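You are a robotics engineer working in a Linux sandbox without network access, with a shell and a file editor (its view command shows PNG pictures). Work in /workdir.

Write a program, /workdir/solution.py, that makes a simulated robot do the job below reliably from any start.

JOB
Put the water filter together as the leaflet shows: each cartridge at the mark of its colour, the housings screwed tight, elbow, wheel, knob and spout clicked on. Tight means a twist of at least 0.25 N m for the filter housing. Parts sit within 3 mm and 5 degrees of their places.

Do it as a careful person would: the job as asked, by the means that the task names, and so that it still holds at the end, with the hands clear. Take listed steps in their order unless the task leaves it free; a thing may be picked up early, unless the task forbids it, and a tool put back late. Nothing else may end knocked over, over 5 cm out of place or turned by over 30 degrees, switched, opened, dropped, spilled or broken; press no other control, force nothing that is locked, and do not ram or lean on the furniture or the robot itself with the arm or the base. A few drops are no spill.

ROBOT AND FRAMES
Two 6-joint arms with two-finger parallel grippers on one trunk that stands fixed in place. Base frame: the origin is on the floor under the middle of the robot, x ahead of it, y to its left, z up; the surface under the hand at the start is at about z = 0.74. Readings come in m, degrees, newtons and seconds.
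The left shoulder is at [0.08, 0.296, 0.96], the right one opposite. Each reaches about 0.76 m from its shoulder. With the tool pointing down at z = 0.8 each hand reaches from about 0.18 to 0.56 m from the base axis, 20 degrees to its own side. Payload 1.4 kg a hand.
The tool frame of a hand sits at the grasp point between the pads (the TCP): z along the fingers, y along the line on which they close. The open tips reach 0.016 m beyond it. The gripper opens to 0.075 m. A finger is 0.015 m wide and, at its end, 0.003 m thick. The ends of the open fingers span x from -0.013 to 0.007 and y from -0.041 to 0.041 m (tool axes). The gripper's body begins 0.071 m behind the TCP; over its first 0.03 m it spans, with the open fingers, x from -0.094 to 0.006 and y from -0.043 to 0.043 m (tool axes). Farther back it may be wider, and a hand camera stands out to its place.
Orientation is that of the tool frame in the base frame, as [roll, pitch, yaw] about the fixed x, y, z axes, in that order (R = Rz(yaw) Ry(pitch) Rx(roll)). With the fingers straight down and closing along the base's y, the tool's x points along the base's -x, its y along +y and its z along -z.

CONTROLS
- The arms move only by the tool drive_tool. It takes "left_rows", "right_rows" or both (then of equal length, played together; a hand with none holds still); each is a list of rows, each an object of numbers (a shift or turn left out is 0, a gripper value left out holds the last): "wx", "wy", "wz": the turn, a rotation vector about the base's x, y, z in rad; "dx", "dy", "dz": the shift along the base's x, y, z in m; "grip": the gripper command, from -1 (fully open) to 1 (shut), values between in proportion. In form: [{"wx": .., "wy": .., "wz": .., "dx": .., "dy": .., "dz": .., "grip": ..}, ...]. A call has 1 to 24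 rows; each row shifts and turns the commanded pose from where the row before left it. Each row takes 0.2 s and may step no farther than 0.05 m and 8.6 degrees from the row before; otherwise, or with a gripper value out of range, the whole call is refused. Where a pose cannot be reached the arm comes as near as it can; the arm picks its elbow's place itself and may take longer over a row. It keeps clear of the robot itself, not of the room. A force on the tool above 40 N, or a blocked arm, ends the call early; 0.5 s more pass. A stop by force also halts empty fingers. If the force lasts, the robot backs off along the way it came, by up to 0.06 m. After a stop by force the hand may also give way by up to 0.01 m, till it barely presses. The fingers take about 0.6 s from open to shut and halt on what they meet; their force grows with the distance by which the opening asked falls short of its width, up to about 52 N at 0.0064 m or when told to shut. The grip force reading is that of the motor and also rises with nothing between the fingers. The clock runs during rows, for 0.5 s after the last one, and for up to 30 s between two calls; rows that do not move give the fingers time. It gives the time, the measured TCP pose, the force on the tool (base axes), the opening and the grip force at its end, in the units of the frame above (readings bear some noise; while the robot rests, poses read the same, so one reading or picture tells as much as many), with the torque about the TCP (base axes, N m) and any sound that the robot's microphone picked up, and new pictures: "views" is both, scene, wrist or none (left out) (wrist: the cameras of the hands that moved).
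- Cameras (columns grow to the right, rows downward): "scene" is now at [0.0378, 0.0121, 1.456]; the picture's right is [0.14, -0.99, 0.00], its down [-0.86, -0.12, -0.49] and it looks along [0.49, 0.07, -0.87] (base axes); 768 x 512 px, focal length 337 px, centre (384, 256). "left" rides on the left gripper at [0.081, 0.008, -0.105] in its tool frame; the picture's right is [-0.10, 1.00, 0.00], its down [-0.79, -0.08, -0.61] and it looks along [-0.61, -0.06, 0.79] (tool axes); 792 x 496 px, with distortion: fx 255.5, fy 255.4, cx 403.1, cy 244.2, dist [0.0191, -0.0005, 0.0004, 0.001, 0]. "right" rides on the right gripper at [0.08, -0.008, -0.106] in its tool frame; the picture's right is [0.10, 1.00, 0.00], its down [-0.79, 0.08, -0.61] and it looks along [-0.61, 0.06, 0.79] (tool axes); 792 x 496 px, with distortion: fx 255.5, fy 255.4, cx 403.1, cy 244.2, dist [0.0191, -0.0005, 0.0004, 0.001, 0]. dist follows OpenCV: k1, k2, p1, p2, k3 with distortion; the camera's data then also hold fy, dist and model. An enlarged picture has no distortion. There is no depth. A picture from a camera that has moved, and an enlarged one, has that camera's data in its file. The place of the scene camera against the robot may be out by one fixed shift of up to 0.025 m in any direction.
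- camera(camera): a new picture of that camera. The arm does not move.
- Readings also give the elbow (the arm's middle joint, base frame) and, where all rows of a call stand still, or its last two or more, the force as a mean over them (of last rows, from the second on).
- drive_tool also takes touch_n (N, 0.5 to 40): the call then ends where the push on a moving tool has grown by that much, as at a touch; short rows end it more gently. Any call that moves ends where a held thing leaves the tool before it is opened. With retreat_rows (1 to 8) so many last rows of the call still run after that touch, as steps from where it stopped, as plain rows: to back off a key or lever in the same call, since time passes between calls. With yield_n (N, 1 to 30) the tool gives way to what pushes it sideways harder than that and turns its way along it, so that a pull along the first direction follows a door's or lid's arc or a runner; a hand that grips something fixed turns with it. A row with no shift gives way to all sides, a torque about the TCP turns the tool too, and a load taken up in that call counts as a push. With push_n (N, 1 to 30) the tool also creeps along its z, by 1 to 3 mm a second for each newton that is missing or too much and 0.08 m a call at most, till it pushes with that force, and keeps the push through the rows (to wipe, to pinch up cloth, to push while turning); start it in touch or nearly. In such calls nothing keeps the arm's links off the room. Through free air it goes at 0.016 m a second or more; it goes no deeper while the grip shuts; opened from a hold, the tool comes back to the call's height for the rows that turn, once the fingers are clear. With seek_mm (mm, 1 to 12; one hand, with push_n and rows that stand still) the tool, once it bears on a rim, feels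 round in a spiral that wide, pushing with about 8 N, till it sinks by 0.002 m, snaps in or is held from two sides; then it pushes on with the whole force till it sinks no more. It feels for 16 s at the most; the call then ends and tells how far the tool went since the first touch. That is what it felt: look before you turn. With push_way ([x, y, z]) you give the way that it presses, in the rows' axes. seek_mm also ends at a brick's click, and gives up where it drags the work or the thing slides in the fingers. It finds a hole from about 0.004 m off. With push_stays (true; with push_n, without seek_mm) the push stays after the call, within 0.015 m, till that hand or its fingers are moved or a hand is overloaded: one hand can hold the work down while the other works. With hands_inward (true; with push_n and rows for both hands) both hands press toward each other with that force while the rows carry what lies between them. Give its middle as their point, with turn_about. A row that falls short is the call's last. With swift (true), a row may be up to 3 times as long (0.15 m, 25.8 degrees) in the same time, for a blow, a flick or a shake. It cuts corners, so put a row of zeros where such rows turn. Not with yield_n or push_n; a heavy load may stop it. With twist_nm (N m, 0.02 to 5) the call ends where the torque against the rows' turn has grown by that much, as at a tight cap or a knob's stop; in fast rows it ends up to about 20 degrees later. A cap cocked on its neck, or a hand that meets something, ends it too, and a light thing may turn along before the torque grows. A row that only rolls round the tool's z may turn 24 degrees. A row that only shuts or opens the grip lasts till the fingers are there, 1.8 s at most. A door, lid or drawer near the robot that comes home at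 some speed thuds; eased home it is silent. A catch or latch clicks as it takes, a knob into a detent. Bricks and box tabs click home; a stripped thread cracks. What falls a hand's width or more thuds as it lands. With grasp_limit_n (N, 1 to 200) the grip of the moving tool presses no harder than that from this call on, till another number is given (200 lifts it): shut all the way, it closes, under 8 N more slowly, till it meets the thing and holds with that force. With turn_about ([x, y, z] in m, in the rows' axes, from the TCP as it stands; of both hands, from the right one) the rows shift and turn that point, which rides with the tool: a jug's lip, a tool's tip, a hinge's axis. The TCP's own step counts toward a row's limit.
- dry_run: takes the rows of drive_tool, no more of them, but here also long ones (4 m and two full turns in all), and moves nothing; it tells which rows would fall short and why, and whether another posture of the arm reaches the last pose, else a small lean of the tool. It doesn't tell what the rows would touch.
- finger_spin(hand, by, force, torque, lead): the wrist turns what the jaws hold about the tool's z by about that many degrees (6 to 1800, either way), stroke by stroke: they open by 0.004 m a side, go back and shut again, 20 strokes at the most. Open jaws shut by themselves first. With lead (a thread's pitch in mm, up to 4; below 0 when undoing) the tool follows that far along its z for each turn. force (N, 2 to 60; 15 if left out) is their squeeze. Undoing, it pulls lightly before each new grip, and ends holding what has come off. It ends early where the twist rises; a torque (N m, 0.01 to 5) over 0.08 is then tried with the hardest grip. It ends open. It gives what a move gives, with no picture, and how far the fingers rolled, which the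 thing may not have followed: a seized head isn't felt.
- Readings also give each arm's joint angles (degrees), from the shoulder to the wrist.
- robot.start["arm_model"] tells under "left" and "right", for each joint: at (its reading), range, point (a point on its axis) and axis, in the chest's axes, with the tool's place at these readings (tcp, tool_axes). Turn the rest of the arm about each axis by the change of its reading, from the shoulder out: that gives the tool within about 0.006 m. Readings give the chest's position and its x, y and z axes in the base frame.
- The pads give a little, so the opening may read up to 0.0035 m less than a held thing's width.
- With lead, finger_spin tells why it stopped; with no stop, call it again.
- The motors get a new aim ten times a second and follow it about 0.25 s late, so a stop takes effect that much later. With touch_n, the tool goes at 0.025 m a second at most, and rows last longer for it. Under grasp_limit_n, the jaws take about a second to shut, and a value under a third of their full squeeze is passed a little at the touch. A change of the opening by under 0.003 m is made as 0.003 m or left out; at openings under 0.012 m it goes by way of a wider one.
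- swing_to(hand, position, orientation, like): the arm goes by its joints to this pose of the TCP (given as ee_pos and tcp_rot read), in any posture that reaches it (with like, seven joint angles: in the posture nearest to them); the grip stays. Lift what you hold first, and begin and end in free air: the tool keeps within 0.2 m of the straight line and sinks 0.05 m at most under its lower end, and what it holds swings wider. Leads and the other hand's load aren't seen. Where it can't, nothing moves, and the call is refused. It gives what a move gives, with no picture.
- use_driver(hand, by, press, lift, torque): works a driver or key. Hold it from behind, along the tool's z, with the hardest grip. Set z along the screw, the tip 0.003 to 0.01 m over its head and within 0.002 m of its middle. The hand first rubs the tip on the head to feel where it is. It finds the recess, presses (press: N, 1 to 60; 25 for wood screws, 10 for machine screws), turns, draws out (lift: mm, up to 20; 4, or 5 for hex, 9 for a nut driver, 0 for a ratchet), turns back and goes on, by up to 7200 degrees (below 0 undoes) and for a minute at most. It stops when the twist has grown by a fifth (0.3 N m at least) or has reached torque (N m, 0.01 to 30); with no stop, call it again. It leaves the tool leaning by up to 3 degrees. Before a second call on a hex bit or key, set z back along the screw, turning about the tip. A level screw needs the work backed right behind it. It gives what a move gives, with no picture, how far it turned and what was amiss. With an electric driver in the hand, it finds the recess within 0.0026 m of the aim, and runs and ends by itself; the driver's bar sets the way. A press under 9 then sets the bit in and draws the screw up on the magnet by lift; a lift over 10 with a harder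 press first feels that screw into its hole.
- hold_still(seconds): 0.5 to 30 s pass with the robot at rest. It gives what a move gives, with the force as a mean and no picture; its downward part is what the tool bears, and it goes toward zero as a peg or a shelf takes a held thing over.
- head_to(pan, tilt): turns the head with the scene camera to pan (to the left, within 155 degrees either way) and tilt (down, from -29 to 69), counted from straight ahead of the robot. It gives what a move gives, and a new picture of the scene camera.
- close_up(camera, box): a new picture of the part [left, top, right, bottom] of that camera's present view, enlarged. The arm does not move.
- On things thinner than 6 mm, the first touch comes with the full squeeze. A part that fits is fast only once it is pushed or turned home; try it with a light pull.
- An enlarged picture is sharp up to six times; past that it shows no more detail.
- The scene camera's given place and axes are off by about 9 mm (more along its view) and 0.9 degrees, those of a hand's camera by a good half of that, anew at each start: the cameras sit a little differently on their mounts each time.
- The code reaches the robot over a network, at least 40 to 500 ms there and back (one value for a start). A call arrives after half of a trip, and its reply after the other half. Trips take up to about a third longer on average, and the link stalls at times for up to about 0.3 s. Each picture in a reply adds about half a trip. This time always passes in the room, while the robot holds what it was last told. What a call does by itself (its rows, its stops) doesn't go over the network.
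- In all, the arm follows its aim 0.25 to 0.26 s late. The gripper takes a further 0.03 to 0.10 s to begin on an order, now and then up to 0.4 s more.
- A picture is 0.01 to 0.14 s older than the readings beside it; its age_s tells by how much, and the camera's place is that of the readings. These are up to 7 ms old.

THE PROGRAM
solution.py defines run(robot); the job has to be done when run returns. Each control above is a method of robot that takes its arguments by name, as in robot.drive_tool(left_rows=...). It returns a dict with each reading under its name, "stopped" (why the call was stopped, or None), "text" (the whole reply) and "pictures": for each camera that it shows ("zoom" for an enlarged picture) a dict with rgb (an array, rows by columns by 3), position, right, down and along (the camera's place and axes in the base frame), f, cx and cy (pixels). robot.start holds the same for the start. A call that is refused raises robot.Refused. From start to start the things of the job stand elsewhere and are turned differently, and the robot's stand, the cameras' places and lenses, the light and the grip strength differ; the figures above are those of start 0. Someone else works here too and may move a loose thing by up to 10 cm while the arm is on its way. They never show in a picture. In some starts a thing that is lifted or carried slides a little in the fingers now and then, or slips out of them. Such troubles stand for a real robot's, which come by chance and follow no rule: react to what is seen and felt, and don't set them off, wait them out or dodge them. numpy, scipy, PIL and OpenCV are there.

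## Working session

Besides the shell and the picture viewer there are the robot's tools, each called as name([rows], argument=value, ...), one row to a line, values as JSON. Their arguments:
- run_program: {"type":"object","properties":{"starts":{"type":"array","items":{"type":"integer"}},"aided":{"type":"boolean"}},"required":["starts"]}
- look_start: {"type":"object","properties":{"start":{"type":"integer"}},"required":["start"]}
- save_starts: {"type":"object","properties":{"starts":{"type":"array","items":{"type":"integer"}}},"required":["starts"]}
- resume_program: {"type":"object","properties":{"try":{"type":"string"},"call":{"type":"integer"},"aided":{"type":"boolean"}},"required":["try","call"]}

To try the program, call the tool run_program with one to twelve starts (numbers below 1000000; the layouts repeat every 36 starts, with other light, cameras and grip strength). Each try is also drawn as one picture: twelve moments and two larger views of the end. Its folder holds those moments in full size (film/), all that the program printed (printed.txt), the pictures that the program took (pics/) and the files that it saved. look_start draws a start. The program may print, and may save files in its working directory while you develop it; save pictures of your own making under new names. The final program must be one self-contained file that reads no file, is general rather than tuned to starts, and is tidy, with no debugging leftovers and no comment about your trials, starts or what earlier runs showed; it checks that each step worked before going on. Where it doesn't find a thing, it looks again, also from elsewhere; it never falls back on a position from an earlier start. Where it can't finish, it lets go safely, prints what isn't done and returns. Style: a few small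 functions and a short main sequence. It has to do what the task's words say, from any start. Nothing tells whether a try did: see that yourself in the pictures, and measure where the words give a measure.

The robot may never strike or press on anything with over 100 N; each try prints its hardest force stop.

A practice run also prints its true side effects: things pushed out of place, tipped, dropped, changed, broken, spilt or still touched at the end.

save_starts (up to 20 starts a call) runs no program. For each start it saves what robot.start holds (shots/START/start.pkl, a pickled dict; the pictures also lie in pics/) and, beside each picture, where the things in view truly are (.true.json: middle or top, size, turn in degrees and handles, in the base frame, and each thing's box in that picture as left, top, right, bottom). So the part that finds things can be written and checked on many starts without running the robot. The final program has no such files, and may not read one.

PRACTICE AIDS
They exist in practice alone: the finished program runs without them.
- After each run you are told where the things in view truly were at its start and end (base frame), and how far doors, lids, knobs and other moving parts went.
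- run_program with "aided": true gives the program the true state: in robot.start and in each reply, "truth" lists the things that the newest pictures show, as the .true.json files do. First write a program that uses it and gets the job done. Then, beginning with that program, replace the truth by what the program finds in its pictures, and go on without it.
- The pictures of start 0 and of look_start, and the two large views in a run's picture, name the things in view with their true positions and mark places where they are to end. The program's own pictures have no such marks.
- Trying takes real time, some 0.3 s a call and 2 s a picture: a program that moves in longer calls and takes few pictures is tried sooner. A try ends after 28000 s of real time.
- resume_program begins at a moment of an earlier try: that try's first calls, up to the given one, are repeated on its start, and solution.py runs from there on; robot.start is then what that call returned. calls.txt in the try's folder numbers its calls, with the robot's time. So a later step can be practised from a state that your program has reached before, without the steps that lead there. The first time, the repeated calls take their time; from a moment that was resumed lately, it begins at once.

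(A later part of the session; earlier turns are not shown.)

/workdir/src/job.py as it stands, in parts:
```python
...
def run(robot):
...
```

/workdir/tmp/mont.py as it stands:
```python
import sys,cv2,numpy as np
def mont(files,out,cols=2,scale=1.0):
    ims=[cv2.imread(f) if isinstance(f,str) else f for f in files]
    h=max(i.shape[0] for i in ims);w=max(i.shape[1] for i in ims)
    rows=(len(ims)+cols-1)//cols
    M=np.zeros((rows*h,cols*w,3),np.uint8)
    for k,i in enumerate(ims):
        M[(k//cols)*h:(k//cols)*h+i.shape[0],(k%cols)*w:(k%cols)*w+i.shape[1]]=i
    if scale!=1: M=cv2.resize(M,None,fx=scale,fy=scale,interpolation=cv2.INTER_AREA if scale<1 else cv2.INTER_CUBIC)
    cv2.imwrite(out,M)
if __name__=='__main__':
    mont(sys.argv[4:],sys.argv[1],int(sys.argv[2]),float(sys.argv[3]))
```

```bash
cd /workdir && ls runs/034_start249 | head -60; ls runs/034_start248 | head -60
```

```text
calls.txt
cell.pkl
ck00.pkl
ck01.pkl
ck02.pkl
f0103_look_ring.jpg
f0105_look_ring.jpg
f0113_look_at_base_base.jpg
f0114_look_at_base_base.jpg
f0115_look_in_hand_ring.jpg
f0117_look_at_base_base.jpg
f0118_look_at_base_base.jpg
f0119_look_in_hand_ring.jpg
f0121_look_at_base_base.jpg
f0122_look_at_base_base.jpg
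f0123_look_in_hand_ring.jpg
f0131_look_at_base_base.jpg
f0132_look_at_base_base.jpg
f0133_inspect.jpg
f0136_strayed_spout_block.jpg
f0141_strayed_housing.jpg
f0147_strayed_spout.jpg
f0154_look_ring.jpg
f0156_look_ring.jpg
f0163_look_at_base_base.jpg
f0164_look_at_base_base.jpg
f0165_look_in_hand_ring.jpg
f0167_look_at_base_base.jpg
f0168_look_at_base_base.jpg
f0169_look_in_hand_ring.jpg
f0173_look_at_base_base.jpg
f0174_look_at_base_base.jpg
f0175_inspect.jpg
f0183_strayed_white_cartridge.jpg
f0184_strayed_black_cartridge.jpg
f0185_strayed_green_cartridge.jpg
f0189_strayed_elbow.jpg
f0192_look_ring.jpg
f0194_look_ring.jpg
f0202_look_at_base_base.jpg
f0203_look_at_base_base.jpg
f0204_look_in_hand_ring.jpg
f0206_look_at_base_base.jpg
f0207_look_at_base_base.jpg
f0208_look_in_hand_ring.jpg
f0216_look_at_base_base.jpg
f0217_look_at_base_base.jpg
f0218_inspect.jpg
f0222_look_at_base_base.jpg
f0223_look_at_base_base.jpg
f0226_push.jpg
f0228_pushed.jpg
f0231_look_at_base_base.jpg
f0232_look_at_base_base.jpg
f0233_inspect.jpg
f0236_look_at_base_base.jpg
f0237_look_at_base_base.jpg
f0241_push.jpg
f0243_pushed.jpg
f0246_look_at_base_base.jpg
calls.txt
cell.pkl
ck00.pkl
ck01.pkl
f0150_look_ring.jpg
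f0152_look_ring.jpg
f0159_look_at_base_base.jpg
f0160_look_at_base_base.jpg
f0161_look_in_hand_ring.jpg
f0163_look_at_base_base.jpg
f0164_look_at_base_base.jpg
f0165_look_in_hand_ring.jpg
f0170_look_at_base_base.jpg
f0171_look_at_base_base.jpg
f0172_inspect.jpg
f0175_strayed_spout_block.jpg
f0186_strayed_spout.jpg
f0193_look_ring.jpg
f0195_look_ring.jpg
f0202_look_at_base_base.jpg
f0203_look_at_base_base.jpg
f0204_look_in_hand_ring.jpg
f0206_look_at_base_base.jpg
f0207_look_at_base_base.jpg
f0208_look_in_hand_ring.jpg
f0212_look_at_base_base.jpg
f0213_look_at_base_base.jpg
f0214_inspect.jpg
f0217_look_at_base_base.jpg
f0218_look_at_base_base.jpg
f0218_whole_left.jpg
f0219_whole_right.jpg
f0220_whole_scene.jpg
f0227_strayed_ring.jpg
f0239_strayed_ring.jpg
f0244_find_ring.jpg
f0249_look_ring.jpg
f0251_look_ring.jpg
f0259_look_at_base_base.jpg
f0260_look_at_base_base.jpg
f0261_look_in_hand_ring.jpg
f0263_look_at_base_base.jpg
f0264_look_at_base_base.jpg
f0265_look_in_hand_ring.jpg
f0269_look_at_base_base.jpg
f0270_look_at_base_base.jpg
f0271_inspect.jpg
f0274_look_at_base_base.jpg
f0275_look_at_base_base.jpg
f0275_whole_left.jpg
f0276_whole_right.jpg
f0277_whole_scene.jpg
f0285_strayed_ring.jpg
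f0296_strayed_ring.jpg
f0307_find_ring.jpg
f0312_look_ring.jpg
f0312_whole_left.jpg
f0313_whole_right.jpg
f0314_whole_scene.jpg
f0322_strayed_ring.jpg
```

```bash
cd /workdir && R=runs/034_start249; python tmp/mont.py tmp/m.png 3 0.75 $R/f0208_look_in_hand_ring.jpg $R/f0218_inspect.jpg $R/f0226_push.jpg $R/f0228_pushed.jpg $R/f0233_inspect.jpg $R/f0241_push.jpg $R/f0243_pushed.jpg $R/f0299_inspect.jpg $R/f0665_inspect.jpg
```

```text
(no output)
```

View /workdir/tmp/m.png

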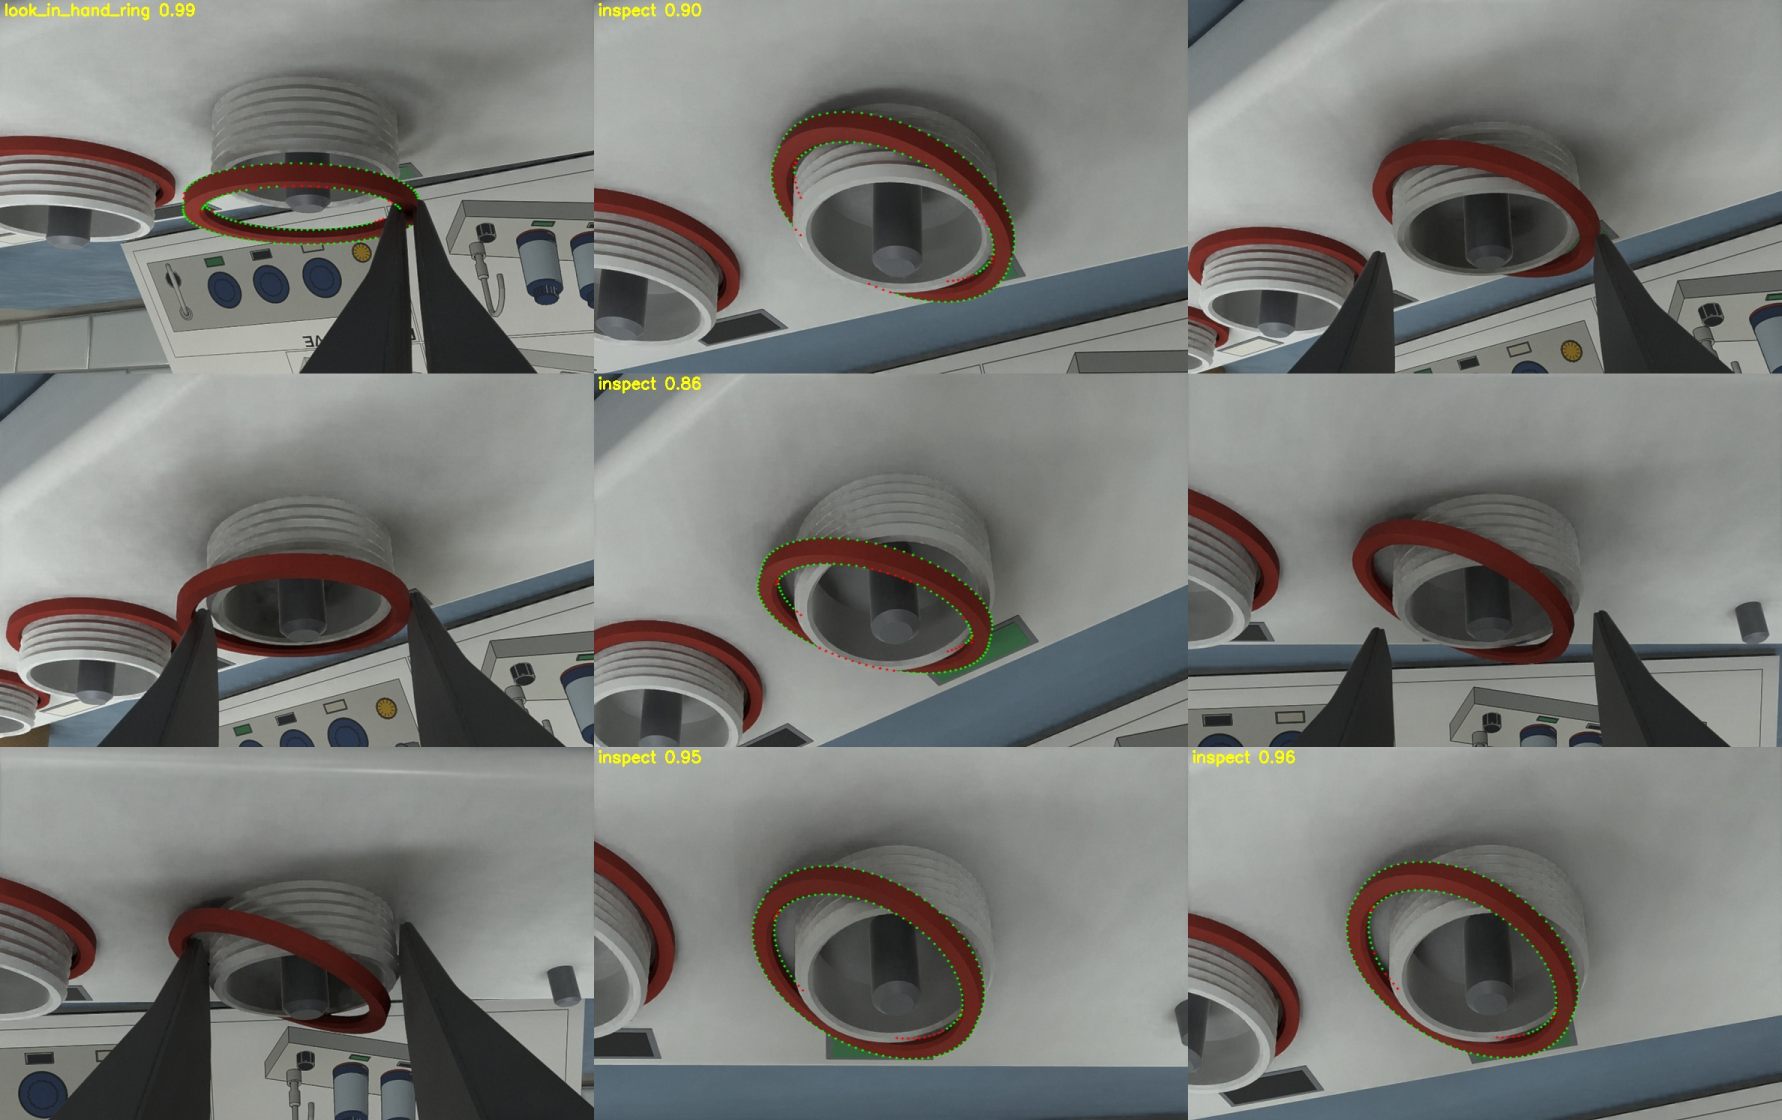

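```bash
cd /workdir && R=runs/034_start248; python tmp/mont.py tmp/m.png 3 0.75 $R/f0208_look_in_hand_ring.jpg $R/f0214_inspect.jpg $R/f0218_whole_left.jpg $R/f0227_strayed_ring.jpg $R/f0239_strayed_ring.jpg $R/f0244_find_ring.jpg $R/f0271_inspect.jpg $R/f0307_find_ring.jpg $R/f0312_look_ring.jpg; grep -h "inspected" runs/03[0-4]*/printed.txt | sed 's/F \[.*//' | head -150
```

```text
(no output)
```

View /workdir/tmp/m.png

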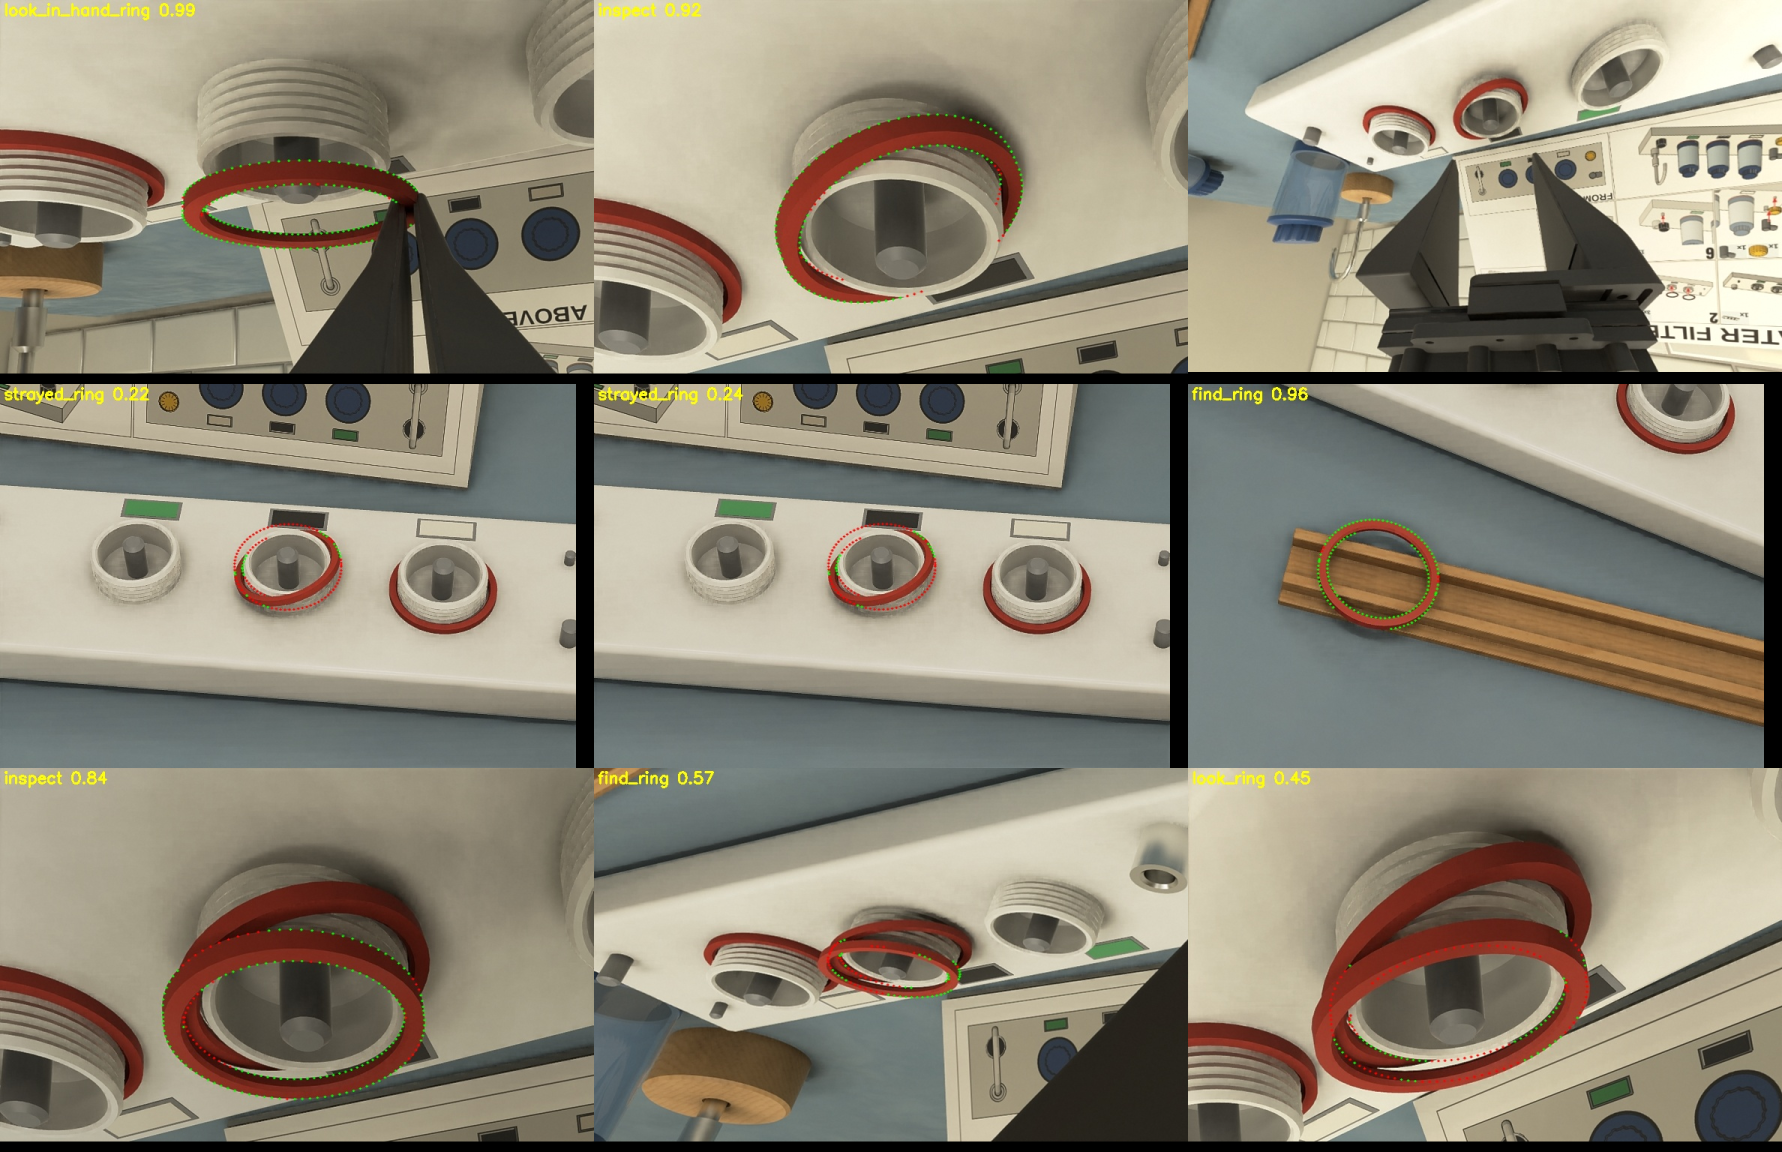

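```bash
cd /workdir && cat tmp/lg.sh; ls runs | tail -60 | tr '\n' ' '; cat > tmp/t90.py <<'EOF'
import glob,re,subprocess,os
rows=[]
for d in sorted(glob.glob('runs/0*_start*')):
    out=subprocess.run(['tmp/lg.sh',os.path.basename(d)],capture_output=True,text=True,env=dict(os.environ,W='200')).stdout.split('\n')
    out=[l for l in out if '  fit' not in l]
    last={}
    for l in out:
        if 'take ring' in l: last={'take':l.split('take ring')[1]}
        if 'bring True' in l and 'take' in last: last['bring']=l.split('bring True')[1]
        if 'hovers' in l and 'take' in last: last['hov']=re.sub(r' M .*','',l.split('hovers')[1])
        if 'inspected' in l and 'hov' in last:
            print(os.path.basename(d), last['take'][:7], last['take'].split('[')[1].split()[1], last['bring'][:9], last['hov'], '=>', re.sub(r' F .*','',l.split('inspected')[1]))
            last={}
EOF
python tmp/t90.py | cut -c1-200
```

```text
#!/bin/bash
grep -v "fit \(find\|sight\)" /workdir/runs/$1/log.txt | cut -c1-${W:-200}
028_start7 029_start6 030_start216 030_start217 030_start218 030_start219 030_start220 030_start221 030_start222 030_start223 030_start224 030_start225 031_start255 031_start256 031_start257 031_start260 031_start261 031_start266 031_start269 031_start273 031_start275 031_start277 031_start279 031_start284 032_start226 032_start227 032_start228 032_start229 032_start230 032_start231 032_start232 032_start233 032_start234 032_start235 032_start236 032_start237 033_start231 033_start237 033_start238 033_start239 033_start240 033_start242 033_start244 033_start245 033_start246 033_start248 033_start249 033_start251 034_start238 034_start239 034_start240 034_start241 034_start242 034_start243 034_start244 034_start245 034_start246 034_start247 034_start248 034_start249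 030_start216  left h 27.4  h76 l0 [  off [ 0.41 -0.18 -1.08] tilt [-0.1   0.03 -0.09] F [ 0.8 -0.2  0.8] =>  off [-0.42 -0.07  0.47] tilt [0.23 0.58 0.  ]
030_start216  left h 27.4  h77 l0 [  off [-0.44  0.27 -0.71] tilt [-0.07  0.05 -0.08] F [ 1.7 -0.6  1.6] =>  off [1.07 0.   0.65] tilt [0.37 1.1  0.  ]
030_start216  left h 27.4  h92 l0 [  off [ 0.   -0.01  0.8 ] tilt [ 0.01 -0.05  0.17] F [ 1.4 -0.2  0.4] =>  off [ 0.84 -0.43  2.47] tilt [   0.66   -1.08 -119.99]
030_start217  left h 27.4  h-21 l40  off [-0.26 -0.36 -0.49] tilt [ 0.05 -0.02  0.03] F [-5.8  2.7  1.1] =>  off [1.14 1.37 0.85] tilt [-0.43  0.45  0.  ]
030_start217  left h -27.4  h-21 l40  off [-0.36  0.03 -1.16] tilt [ 0.03 -0.17 -0.1 ] F [0.  0.8 0.2] =>  off [-0.4   1.01  1.1 ] tilt [-0.48  0.27  0.  ]
030_start217  left h 27.4  h-6 l30   off [0.28 0.37 0.42] tilt [ 0.06 -0.07 -0.39] F [-0.4  0.5  0.5] =>  off [ 0.34  0.59 10.45] tilt [15.66 -8.58 -1.05]
030_start218  left h 27.4  h-25 l40  off [0.28 0.35 1.04] tilt [ 0.08 -0.33  0.01] F [-3.2  0.8  1.2] =>  off [-0.64 -0.81  0.89] tilt [ 0.34 -0.26  0.  ]
030_start218  left h 27.4  h-10 l40  off [-0.41 -0.33 -0.6 ] tilt [ 0.04 -0.05  0.01] F [0.1 0.1 0.7] =>  off [-0.13 -0.26  9.06] tilt [13.02 -7.85  0.  ]
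030_start218  left h 27.4  h80 l0 [  off [ 0.33 -0.11 -1.12] tilt [-0.14 -0.1  -0.21] F [ 4.7  0.6 -1.9] =>  off [ 0.49 -0.21  9.12] tilt [  15.98   -4.31 -118.14]
030_start219  right  27.4  h119 l-0  off [-0.28 -0.54 -0.49] tilt [-0.02  0.03  0.06] F [-0.5 -0.7  0.2] =>  off [-0.09 -0.37  0.5 ] tilt [0.04 0.88 0.  ]
030_start219  right  27.4  h30 l30   off [ 0.28  0.15 -1.64] tilt [-0.14 -0.17 -0.04] F [-3.5 -2.   1.4] =>  off [0.46 0.35 1.09] tilt [0.99 0.23 0.  ]
030_start219  right  27.4  h45 l40   off [-0.48  0.19  1.01] tilt [-0.17 -0.01  0.06] F [ 0.1 -0.6  0.9] =>  off [ 0.64 -1.26  8.8 ] tilt [ -11.9    -9.   -120.95]
030_start220  left h 27.4  h41 l-0   off [0.21 0.3  0.3 ] tilt [ 0.02 -0.06  0.05] F [-0.7 -0.1  1.4] =>  off [-0.02 -0.5   8.93] tilt [  3.16  15.39 119.9 ]
030_start220  left h 27.4  h26 l0 [  off [-0.6   0.29 -0.22] tilt [0.09 0.39 0.28] F [-3.6  0.3  0.7] =>  off [-0.08 -0.2  10.24] tilt [  23.18  -13.77 -176.12]
030_start220  left h 27.4  h11 l0 [  off [-0.11  0.5  -0.77] tilt [ 0.06  0.07 -0.2 ] F [-1.1 -0.8  0.4] =>  off [-0.12 -0.25  9.51] tilt [ -5.03  19.23 120.45]
030_start221  right  -27.4  h14 l40   off [ 0.27 -0.45  0.96] tilt [0.19 0.08 0.  ] F [-1.  -0.9 -0.1] =>  off [ 0.7  -1.44  1.33] tilt [  0.4   -0.29 119.95]
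030_start221  left h 27.4  h-31 l40  off [-0.35 -0.07 -1.3 ] tilt [ 0.11  0.16 -0.04] F [-1.3  0.9  0.1] =>  off [-1.09 -1.07  0.96] tilt [ 0.43 -0.59  0.  ]
030_start221  left h 27.4  h-16 l31  off [-0.32 -0.59 -0.68] tilt [-0.18  0.05  0.01] F [-1.2  0.3  0.3] =>  off [ 0.14 -0.26  1.08] tilt [ 0.58 -0.65  0.  ]
030_start222  right  -27.4  h25 l30   off [-0.33 -0.67  0.  ] tilt [-0.08 -0.23  0.13] F [-0.2  0.9 -0.2] =>  off [0.29 1.3  1.06] tilt [-0.07 -0.34 -0.  ]
030_start222  right  -27.4  h25 l40   off [ 0.03 -0.54  1.12] tilt [0.09 0.06 0.18] F [-1.4 -0.2  0.2] =>  off [-0.13 -0.55  0.95] tilt [-0.43 -0.56  0.  ]
030_start222  left h 27.4  h-21 l30  off [-0.55  0.06  0.88] tilt [ 0.04  0.09 -0.17] F [0.2 0.1 0. ] =>  off [0.03 0.25 1.03] tilt [-0.61  0.4   0.  ]
030_start223  right  -27.4  h13 l30   off [ 0.09  0.14 -0.12] tilt [-0.09  0.2   0.29] F [0.4 0.7 0.1] =>  off [0.04 0.27 1.03] tilt [-0.64 -0.37  0.  ]
030_start223  right  -27.4  h28 l30   off [ 0.5  -0.47 -0.41] tilt [ 0.26 -0.04 -0.07] F [-4.3 -2.3  1. ] =>  off [-0.88  1.33  1.  ] tilt [-0.59 -0.59  0.  ]
030_start223  left h 27.4  h-17 l40  off [ 0.02 -0.16 -0.33] tilt [0.11 0.11 0.04] F [-4.4  1.5  0. ] =>  off [0.66 1.2  1.01] tilt [-0.51  0.31  0.  ]
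030_start224  left h -27.4  h-108 l0  off [-0.1  -0.26  0.02] tilt [-0.31 -0.26  0.03] F [1.1 0.6 0.1] =>  off [-0.04 -0.09  0.91] tilt [-0.01 -0.49  0.  ]
030_start224  left h 27.4  h13 l-0   off [ 0.29  1.11 -0.73] tilt [ 0.26 -0.03 -0.13] F [ 1.6 -0.3 -0.7] =>  off [-0.76 -1.72  2.6 ] tilt [  0.15   3.06 179.97]
030_start224  left h 27.4  h-2 l0 [  off [ 0.26 -0.22 -0.14] tilt [ 0.11 -0.22  0.01] F [-1.2  0.4 -0.2] =>  off [0.01 0.59 0.92] tilt [ 0.82 -0.34  0.  ]
030_start225  right  -27.4  h29 l30   off [ 0.58  0.16 -0.37] tilt [-0.17  0.07  0.28] F [-2.2 -1.9 -0.6] =>  off [-0.09  0.58  1.11] tilt [-0.2 -0.6 -0. ]
030_start225  left h 27.4  h-16 l20  off [-0.49 -0.47 -0.62] tilt [0.09 0.19 0.01] F [1.8 0.  0.3] =>  off [-0.4  -0.09  1.2 ] tilt [-0.81  0.46 -0.  ]
030_start225  left h 27.4  h-1 l20   off [ 0.47  0.14 -0.6 ] tilt [0.24 0.19 0.11] F [-1.   0.   0.1] =>  off [0.21 1.12 1.07] tilt [-0.95  0.17  0.  ]
032_start226  left h 27.4  h63 l-0   off [-0.08 -0.47 -0.86] tilt [-0.05  0.06  0.08] F [-4.4  2.3  0.2] =>  off [-0.45  0.02  0.72] tilt [0.32 0.64 0.  ]
032_start226  left h 27.4  h48 l-0   off [ 0.12 -0.5  -0.64] tilt [-0.12  0.09 -0.09] F [-0.8 -0.4  0.2] =>  off [ 0.51 -0.29  9.28] tilt [  10.64  -11.85 -119.04]
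032_start226  left h 27.4  h63 l-0   off [ 0.67 -0.01 -0.16] tilt [-0.11 -0.1  -0.16] F [ 4.3  0.1 -0.1] =>  off [ 0.41 -0.44  0.84] tilt [0.48 0.62 0.  ]
032_start227  left h -27.4  h-28 l30  off [-0.38 -0.23  0.53] tilt [-0.17 -0.28 -0.14] F [-0.7  1.3 -0.1] =>  off [ 0.01 -1.68  0.95] tilt [ 0.99 -0.39  0.  ]
032_start227  left h 27.4  h-13 l30  off [0.05 0.75 0.8 ] tilt [ 0.32 -0.24 -0.12] F [-0.4  0.3 -0.2] =>  off [-0.53 -1.12  9.48] tilt [ 10.11  17.85 178.03]
032_start227  left h -27.4  h-13 l30  off [-0.06 -0.62 -0.49] tilt [-0.13  0.01  0.13] F [-3.9  0.6  0. ] =>  off [ 0.06 -0.99  9.47] tilt [  7.38 -13.04 -60.57]
032_start228  right  27.4  h24 l30   off [ 1.4  -0.54 -2.15] tilt [-0.23 -0.09 -0.16] F [-5.7 -2.1 -0.6] =>  off [ 1.58 -0.55  1.28] tilt [0.54 0.25 0.  ]
032_start228  left h 27.4  h-22 l40  off [0.36 0.25 0.97] tilt [ 0.1  -0.18 -0.11] F [ 0.4 -0.6  0.1] =>  off [-0.2  -0.79 10.27] tilt [  1.06  21.3  119.88]
032_start228  left h -27.4  h-22 l40  off [ 0.67 -0.06 -0.64] tilt [-0.28  0.16 -0.08] F [ 0.7 -0.7  1.9] =>  off [-0.32 -1.35  9.17] tilt [  7.53  17.9  178.35]
032_start229  right  -27.4  h34 l40   off [ 0.36 -0.13 -1.08] tilt [ 0.02  0.1  -0.18] F [ 0.5  1.6 -0.3] =>  off [ 1.06 -0.78  9.92] tilt [-13.63   5.27   0.  ]
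032_start229  left h 27.4  h78 l-0   off [0.49 0.51 0.17] tilt [ 0.11 -0.14  0.02] F [ 2.  -0.4  0.6] =>  off [1.18 0.05 0.72] tilt [ 0.41  1.14 -0.  ]
032_start229  left h -27.4  h-116 l1  off [ 0.25  0.2  -0.05] tilt [-0.13  0.04 -0.06] F [-1.5  0.7  0.4] =>  off [-0.86  0.55  0.92] tilt [-0.18 -1.08  0.  ]
032_start230  right  27.4  h40 l30   off [ 0.48 -1.   -1.22] tilt [-0.34 -0.09 -0.28] F [-1.2 -0.6 -0.9] =>  off [-0.2  -1.87  1.29] tilt [ 0.4   0.47 -0.  ]
032_start230  left h 27.4  h-20 l30  off [-0.22 -0.39 -0.36] tilt [-0.16 -0.03 -0.06] F [-0.7 -0.5  0.9] =>  off [-0.45 -0.2   1.15] tilt [ 0.67 -0.33  0.  ]
032_start230  left h 27.4  h-5 l30   off [-0.24  0.26  0.4 ] tilt [-0.04 -0.16 -0.06] F [-1.8  0.9  0.4] =>  off [-1.14 -0.51  1.79] tilt [  0.43  -0.25 119.95]
032_start231  left h 27.4  h-21 l40  off [ 0.49 -0.16  1.15] tilt [ 0.14 -0.19  0.  ] F [ 0.5 -0.8 -0.2] =>  off [-0.6  -0.99  0.77] tilt [ 0.44 -0.38  0.  ]
032_start231  left h 27.4  h-21 l30  off [0.45 0.28 0.6 ] tilt [-0.07  0.05 -0.18] F [-1.  -0.9  1.3] =>  off [0.49 0.48 0.91] tilt [ 0.8  -0.97  0.  ]
032_start231  left h -27.4  h-21 l20  off [ 0.13 -0.48 -0.98] tilt [-0.11  0.1  -0.01] F [-5.7  1.   0. ] =>  off [-0.77 -0.39  1.54] tilt [  0.01  -0.08 119.99]
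032_start232  right  27.4  h136 l-0  off [-0.53  0.42  0.26] tilt [ 0.05 -0.11  0.04] F [4.4 2.8 1.6] =>  off [ 0.15 -0.39  0.5 ] tilt [-0.25  1.16  0.  ]
032_start232  left h 27.4  h74 l0 [  off [-0.45  0.46  0.24] tilt [0.16 0.01 0.15] F [-1.3  0.6  1. ] =>  off [ 0.64 -0.65  0.73] tilt [ 0.65  0.91 -0.  ]
032_start232  left h 27.4  h61 l-0   off [-0.34  0.43  0.61] tilt [ 0.11  0.28 -0.29] F [-1.6 -0.3  0.5] =>  off [ 1.32 -1.18  2.38] tilt [   0.61   -1.61 -120.02]
032_start233  right  -27.4  h23 l40   off [ 0.33 -0.05 -0.35] tilt [-0.15 -0.09 -0.04] F [5.1 1.9 0.5] =>  off [ 0.01 -0.85  1.04] tilt [0.43 0.22 0.  ]
032_start233  left h 27.4  h-21 l40  off [-0.16 -0.42 -2.06] tilt [-0.09  0.17 -0.09] F [ 1.2 -0.1  0.6] =>  off [-0.99 -0.52  1.51] tilt [  0.89  -0.22 -59.97]
032_start233  left h 27.4  h-21 l40  off [-0.48  0.35  0.5 ] tilt [ 0.08  0.12 -0.01] F [-0.2 -0.4 -0.2] =>  off [-0.99 -0.8   1.48] tilt [  0.81  -0.13 -59.97]
032_start234  left h 27.4  h-25 l30  off [-0.6   0.41 -0.81] tilt [-0.05  0.09 -0.12] F [ 4.  -1.5 -0.5] =>  off [-0.09 -0.4   1.16] tilt [ 0.62 -0.38  0.  ]
032_start234  left h 27.4  h-10 l30  off [-0.14 -0.48  0.27] tilt [ 0.02  0.27 -0.15] F [-0.5  0.1  0. ] =>  off [ 0.15 -0.49  1.17] tilt [ 0.63 -0.28 -0.  ]
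032_start234  left h 27.4  h-10 l30  off [-0.05 -0.33 -0.09] tilt [-0.14 -0.14 -0.21] F [-1.4 -0.2  0.1] =>  off [-0.34 -0.45  1.17] tilt [ 0.65 -0.18 -0.  ]
032_start235  right  27.4  h108 l0   off [-0.5  -0.29  0.03] tilt [-0.03  0.02  0.13] F [ 1.1  1.5 -0.5] =>  off [0.55 0.21 9.45] tilt [ 15.91   1.41 -58.55]
032_start236  left h -27.4  h-149 l0  off [0.08 0.7  0.71] tilt [-0.21 -0.08  0.11] F [-1.3  1.3  0.2] =>  off [0.24 0.57 0.83] tilt [-0.76 -0.38  0.  ]
032_start236  left h -27.4  h-90 l-0  off [-0.17  0.15 -1.22] tilt [-0.1  -0.29 -0.04] F [ 1.4 -1.7  0.3] =>  off [-0.63  0.21  0.81] tilt [ 0.04 -0.99  0.  ]
032_start236  left h -27.4  h-45 l0   off [-0.36 -0.62 -0.47] tilt [-0.23  0.15  0.08] F [ 1.4 -0.8  0. ] =>  off [-0.2  -0.04  0.92] tilt [ 0.39 -0.35  0.  ]
032_start237  left h -27.4  h-139 l-  off [ 0.61 -0.29  0.48] tilt [ 0.01  0.06 -0.18] F [-1.2  1.4  0.6] =>  off [-0.82 -0.22  0.93] tilt [-0.47 -0.83 -0.  ]
032_start237  left h -27.4  h-124 l-  off [ 0.04 -0.34  1.73] tilt [-0.36 -0.23 -0.11] F [-3.8  1.6  0.6] =>  off [-0.72  0.69  0.84] tilt [-0.43 -0.91 -0.  ]
032_start237  left h -27.4  h-109 l-  off [ 0.22  0.63 -0.26] tilt [ 0.02 -0.27 -0.2 ] F [ 0.5 -0.5  0.7] =>  off [-0.5   0.55  1.14] tilt [-0.27 -0.81  0.  ]
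034_start238  right  -27.4  h-74 l0   off [ 0.23 -0.26 -0.38] tilt [ 0.08 -0.06 -0.18] F [ 1.8  1.1 -0.3] =>  off [-0.03 -0.82  2.24] tilt [  0.62   1.62 179.95]
034_start238  left h -27.4  h-134 l-  off [-0.27 -0.38  0.37] tilt [-0.14  0.08  0.06] F [-1.1  0.5  0.9] =>  off [-0.73 -0.59  0.72] tilt [-0.33 -0.99 -0.  ]
034_start238  left h -27.4  h-122 l0  off [0.22 0.43 2.16] tilt [ 0.12 -0.04 -0.24] F [ 2.5 -1.5 -0.1] =>  off [-0.09  0.62  0.97] tilt [-0.49 -0.44 -0.  ]
034_start239  right  -27.4  h-75 l-0  off [-0.04 -0.32 -1.18] tilt [-0.35 -0.07  0.13] F [ 4.3  2.3 -0.9] =>  off [ 0.06 -1.19  2.45] tilt [  0.46   2.35 179.95]
034_start239  left h -27.4  h-130 l0  off [0.49 0.55 0.1 ] tilt [ 0.07  0.11 -0.15] F [ 3.3 -1.5 -0.6] =>  off [-0.84 -0.07  0.71] tilt [-0.61 -1.04 -0.  ]
034_start239  left h -27.4  h-74 l-0  off [-0.03 -0.03 -0.46] tilt [-0.25  0.1  -0.15] F [-4.3  2.2  0.8] =>  off [0.79 0.59 1.02] tilt [ 0.68 -1.1   0.  ]
034_start240  left h -27.4  h-35 l20  off [0.27 0.14 0.53] tilt [ 0.07 -0.04 -0.23] F [0.1 1.1 0.1] =>  off [ 0.29 -1.24  1.71] tilt [  0.41  -0.29 119.95]
034_start240  left h 27.4  h80 l0 [  off [-0.1   0.13  0.2 ] tilt [-0.04  0.22  0.16] F [-1.2  1.4  0.6] =>  off [ 1.33 -1.19  2.04] tilt [   0.41   -0.99 -120.01]
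034_start240  left h 27.4  h65 l0 [  off [-0.45  0.55 -0.01] tilt [ 0.04 -0.06 -0.08] F [-1.4 -0.4  0.9] =>  off [ 0.15 -0.43  9.23] tilt [ 11.42  17.93 177.84]
034_start241  left h 27.4  h-24 l20  off [-0.31 -0.27 -0.95] tilt [-0.1   0.09  0.09] F [-4.1  1.6  0.5] =>  off [-0.4  -1.37  1.67] tilt [  0.18  -0.46 119.96]
034_start241  left h 27.4  h87 l0 [  off [-0.35  0.25 -0.03] tilt [0.11 0.08 0.09] F [ 2.4 -0.3 -1.1] =>  off [-0.38  0.32  0.6 ] tilt [ 0.38  0.86 -0.  ]
034_start241  left h 27.4  h72 l-0   off [-0.54  0.47  0.98] tilt [0.17 0.2  0.13] F [-0.5  0.3  1.2] =>  off [-0.01  0.27 10.1 ] tilt [  13.91  -23.6  -176.8 ]
034_start242  right  -27.4  h29 l40   off [ 0.48 -0.1   1.39] tilt [-0.05  0.06  0.19] F [ 1.1  0.5 -0.3] =>  off [ 0.36 -0.48  1.13] tilt [ 0.48  0.46 -0.  ]
034_start242  left h 27.4  h-16 l40  off [-0.53  0.45 -1.12] tilt [-0.19  0.08 -0.  ] F [-2.3  0.8  0.5] =>  off [ 0.05 -0.43  8.65] tilt [  2.01 -13.21   0.02]
034_start242  left h 27.4  h-6 l30   off [-0.54 -0.44 -1.2 ] tilt [-0.1   0.19 -0.05] F [-4.5  0.9 -0.7] =>  off [-0.69 -0.82  1.01] tilt [ 0.49 -0.28 -0.  ]
034_start243  right  27.4  h42 l30   off [-0.41 -0.06 -2.08] tilt [-0.    0.09 -0.31] F [ 1.7  1.7 -0.2] =>  off [ 0.7  -0.52  1.13] tilt [-0.93 -0.75 -0.  ]
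034_start243  left h 27.4  h-8 l20   off [0.1  0.24 0.64] tilt [ 0.02  0.32 -0.15] F [-1.1  1.  -0.8] =>  off [0.45 0.47 9.87] tilt [11.35 11.58  1.42]
034_start243  left h 27.4  h-7 l20   off [ 0.3  -0.13 -0.89] tilt [ 0.24 -0.12 -0.11] F [-1.5  0.3  0.5] =>  off [ 0.5  -0.03  0.96] tilt [-0.56  0.37 -0.  ]
034_start244  left h -27.4  h-36 l30  off [ 0.69  0.28 -0.65] tilt [ 0.09 -0.25  0.05] F [1.1 0.  0.9] =>  off [-0.86 -1.01  1.08] tilt [ 0.79 -0.45  0.  ]
034_start244  left h 27.4  h89 l-0   off [-0.31 -0.07 -0.88] tilt [-0.15 -0.05  0.04] F [ 0.6 -0.4  1.3] =>  off [ 0.13  0.05 10.06] tilt [  17.58  -10.55 -117.95]
034_start244  left h 27.4  h79 l0 [  off [-0.28  0.61 -0.29] tilt [ 0.21 -0.23  0.09] F [2.1 0.5 1. ] =>  off [ 1.55 -1.28  2.07] tilt [   0.43   -1.11 -120.01]
034_start245  right  -27.4  h-42 l-1  off [0.48 0.28 0.68] tilt [-0.24 -0.03 -0.08] F [0.  0.7 0.6] =>  off [0.2  0.95 2.15] tilt [ 1.25 -0.17 -0.02]
034_start245  right  27.4  h132 l0   off [ 0.31 -0.05  0.57] tilt [-0.    0.14 -0.18] F [-2.1 -1.7 -0.1] =>  off [-0.63 -1.03  2.29] tilt [  0.5    2.35 179.95]
034_start245  left h -27.4  h-136 l-  off [ 0.68  0.35 -0.31] tilt [-0.13 -0.02  0.08] F [0.  0.2 0.1] =>  off [1.13 0.1  0.85] tilt [0.2  1.17 0.  ]
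034_start246  left h 27.4  h76 l-0   off [0.32 0.32 0.95] tilt [0.35 0.01 0.18] F [ 2.3 -1.6  0.1] =>  off [-0.06  0.37  0.77] tilt [0.32 0.42 0.  ]
034_start246  left h 27.4  h51 l0 [  off [-0.44 -0.13 -0.56] tilt [-0.14  0.04  0.39] F [-2.1  0.5  0.5] =>  off [-0.23 -0.16  0.84] tilt [ 0.67 -0.02  0.  ]
034_start246  left h 27.4  h41 l0 [  off [-0.12  0.29 -0.4 ] tilt [-0.17  0.1  -0.01] F [0.2 0.1 0. ] =>  off [ 0.32 -0.15  0.84] tilt [ 0.56  0.16 -0.  ]
034_start247  left h -27.4  h-27 l30  off [ 0.25  0.54 -0.83] tilt [ 0.2  -0.22  0.2 ] F [ 2.  -0.7 -1.7] =>  off [ 0.06 -0.52 10.07] tilt [ 0.1  18.63 61.38]
034_start247  left h 27.4  h-12 l20  off [ 0.48  0.33 -0.46] tilt [ 0.05  0.23 -0.14] F [ 3.8 -1.  -0.3] =>  off [0.31 0.12 0.89] tilt [ 0.97 -0.49  0.  ]
034_start247  left h 27.4  h-7 l20   off [ 0.02  0.25 -0.55] tilt [-0.16 -0.06 -0.26] F [ 1.6 -0.6  0.6] =>  off [0.68 0.33 0.93] tilt [ 0.93 -0.66  0.  ]
034_start248  right  -27.4  h20 l41   off [-0.3  -0.42  0.15] tilt [ 0.09 -0.14  0.07] F [-1.9 -0.7 -0.6] =>  off [-0.97  0.34  0.78] tilt [-0.43 -0.43 -0.  ]
034_start248  left h 27.4  h-20 l40  off [ 0.75 -0.1  -0.83] tilt [0.11 0.09 0.18] F [-1.9  0.2 -0.6] =>  off [ 0.84  0.79 10.33] tilt [ 21.76   0.67 116.94]
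034_start248  left h 27.4  h-20 l40  off [-0.19  0.23  0.48] tilt [-0.07  0.01  0.07] F [ 0.2 -0.3  1.9] =>  off [-1.9   0.76 18.91] tilt [4.11 1.6  0.  ]
034_start249  right  27.4  h27 l40   off [-1.53  0.66 -2.18] tilt [ 0.41  0.26 -0.11] F [ 0.2 -0.7 -0.2] =>  off [-1.31  0.73  0.96] tilt [-0.63 -0.38  0.  ]
034_start249  left h 27.4  h-23 l40  off [-0.57  0.54  0.17] tilt [-0.17  0.25 -0.25] F [ 0.  -0.1  0.1] =>  off [0.98 0.39 1.02] tilt [-0.43  0.25  0.  ]
034_start249  left h 27.4  h-18 l40  off [ 0.41  1.05 -1.53] tilt [ 0.43 -0.01  0.13] F [-5.4  1.5 -0.7] =>  off [ 0.32  1.08 10.34] tilt [  0.29 -18.79 -61.38]
```

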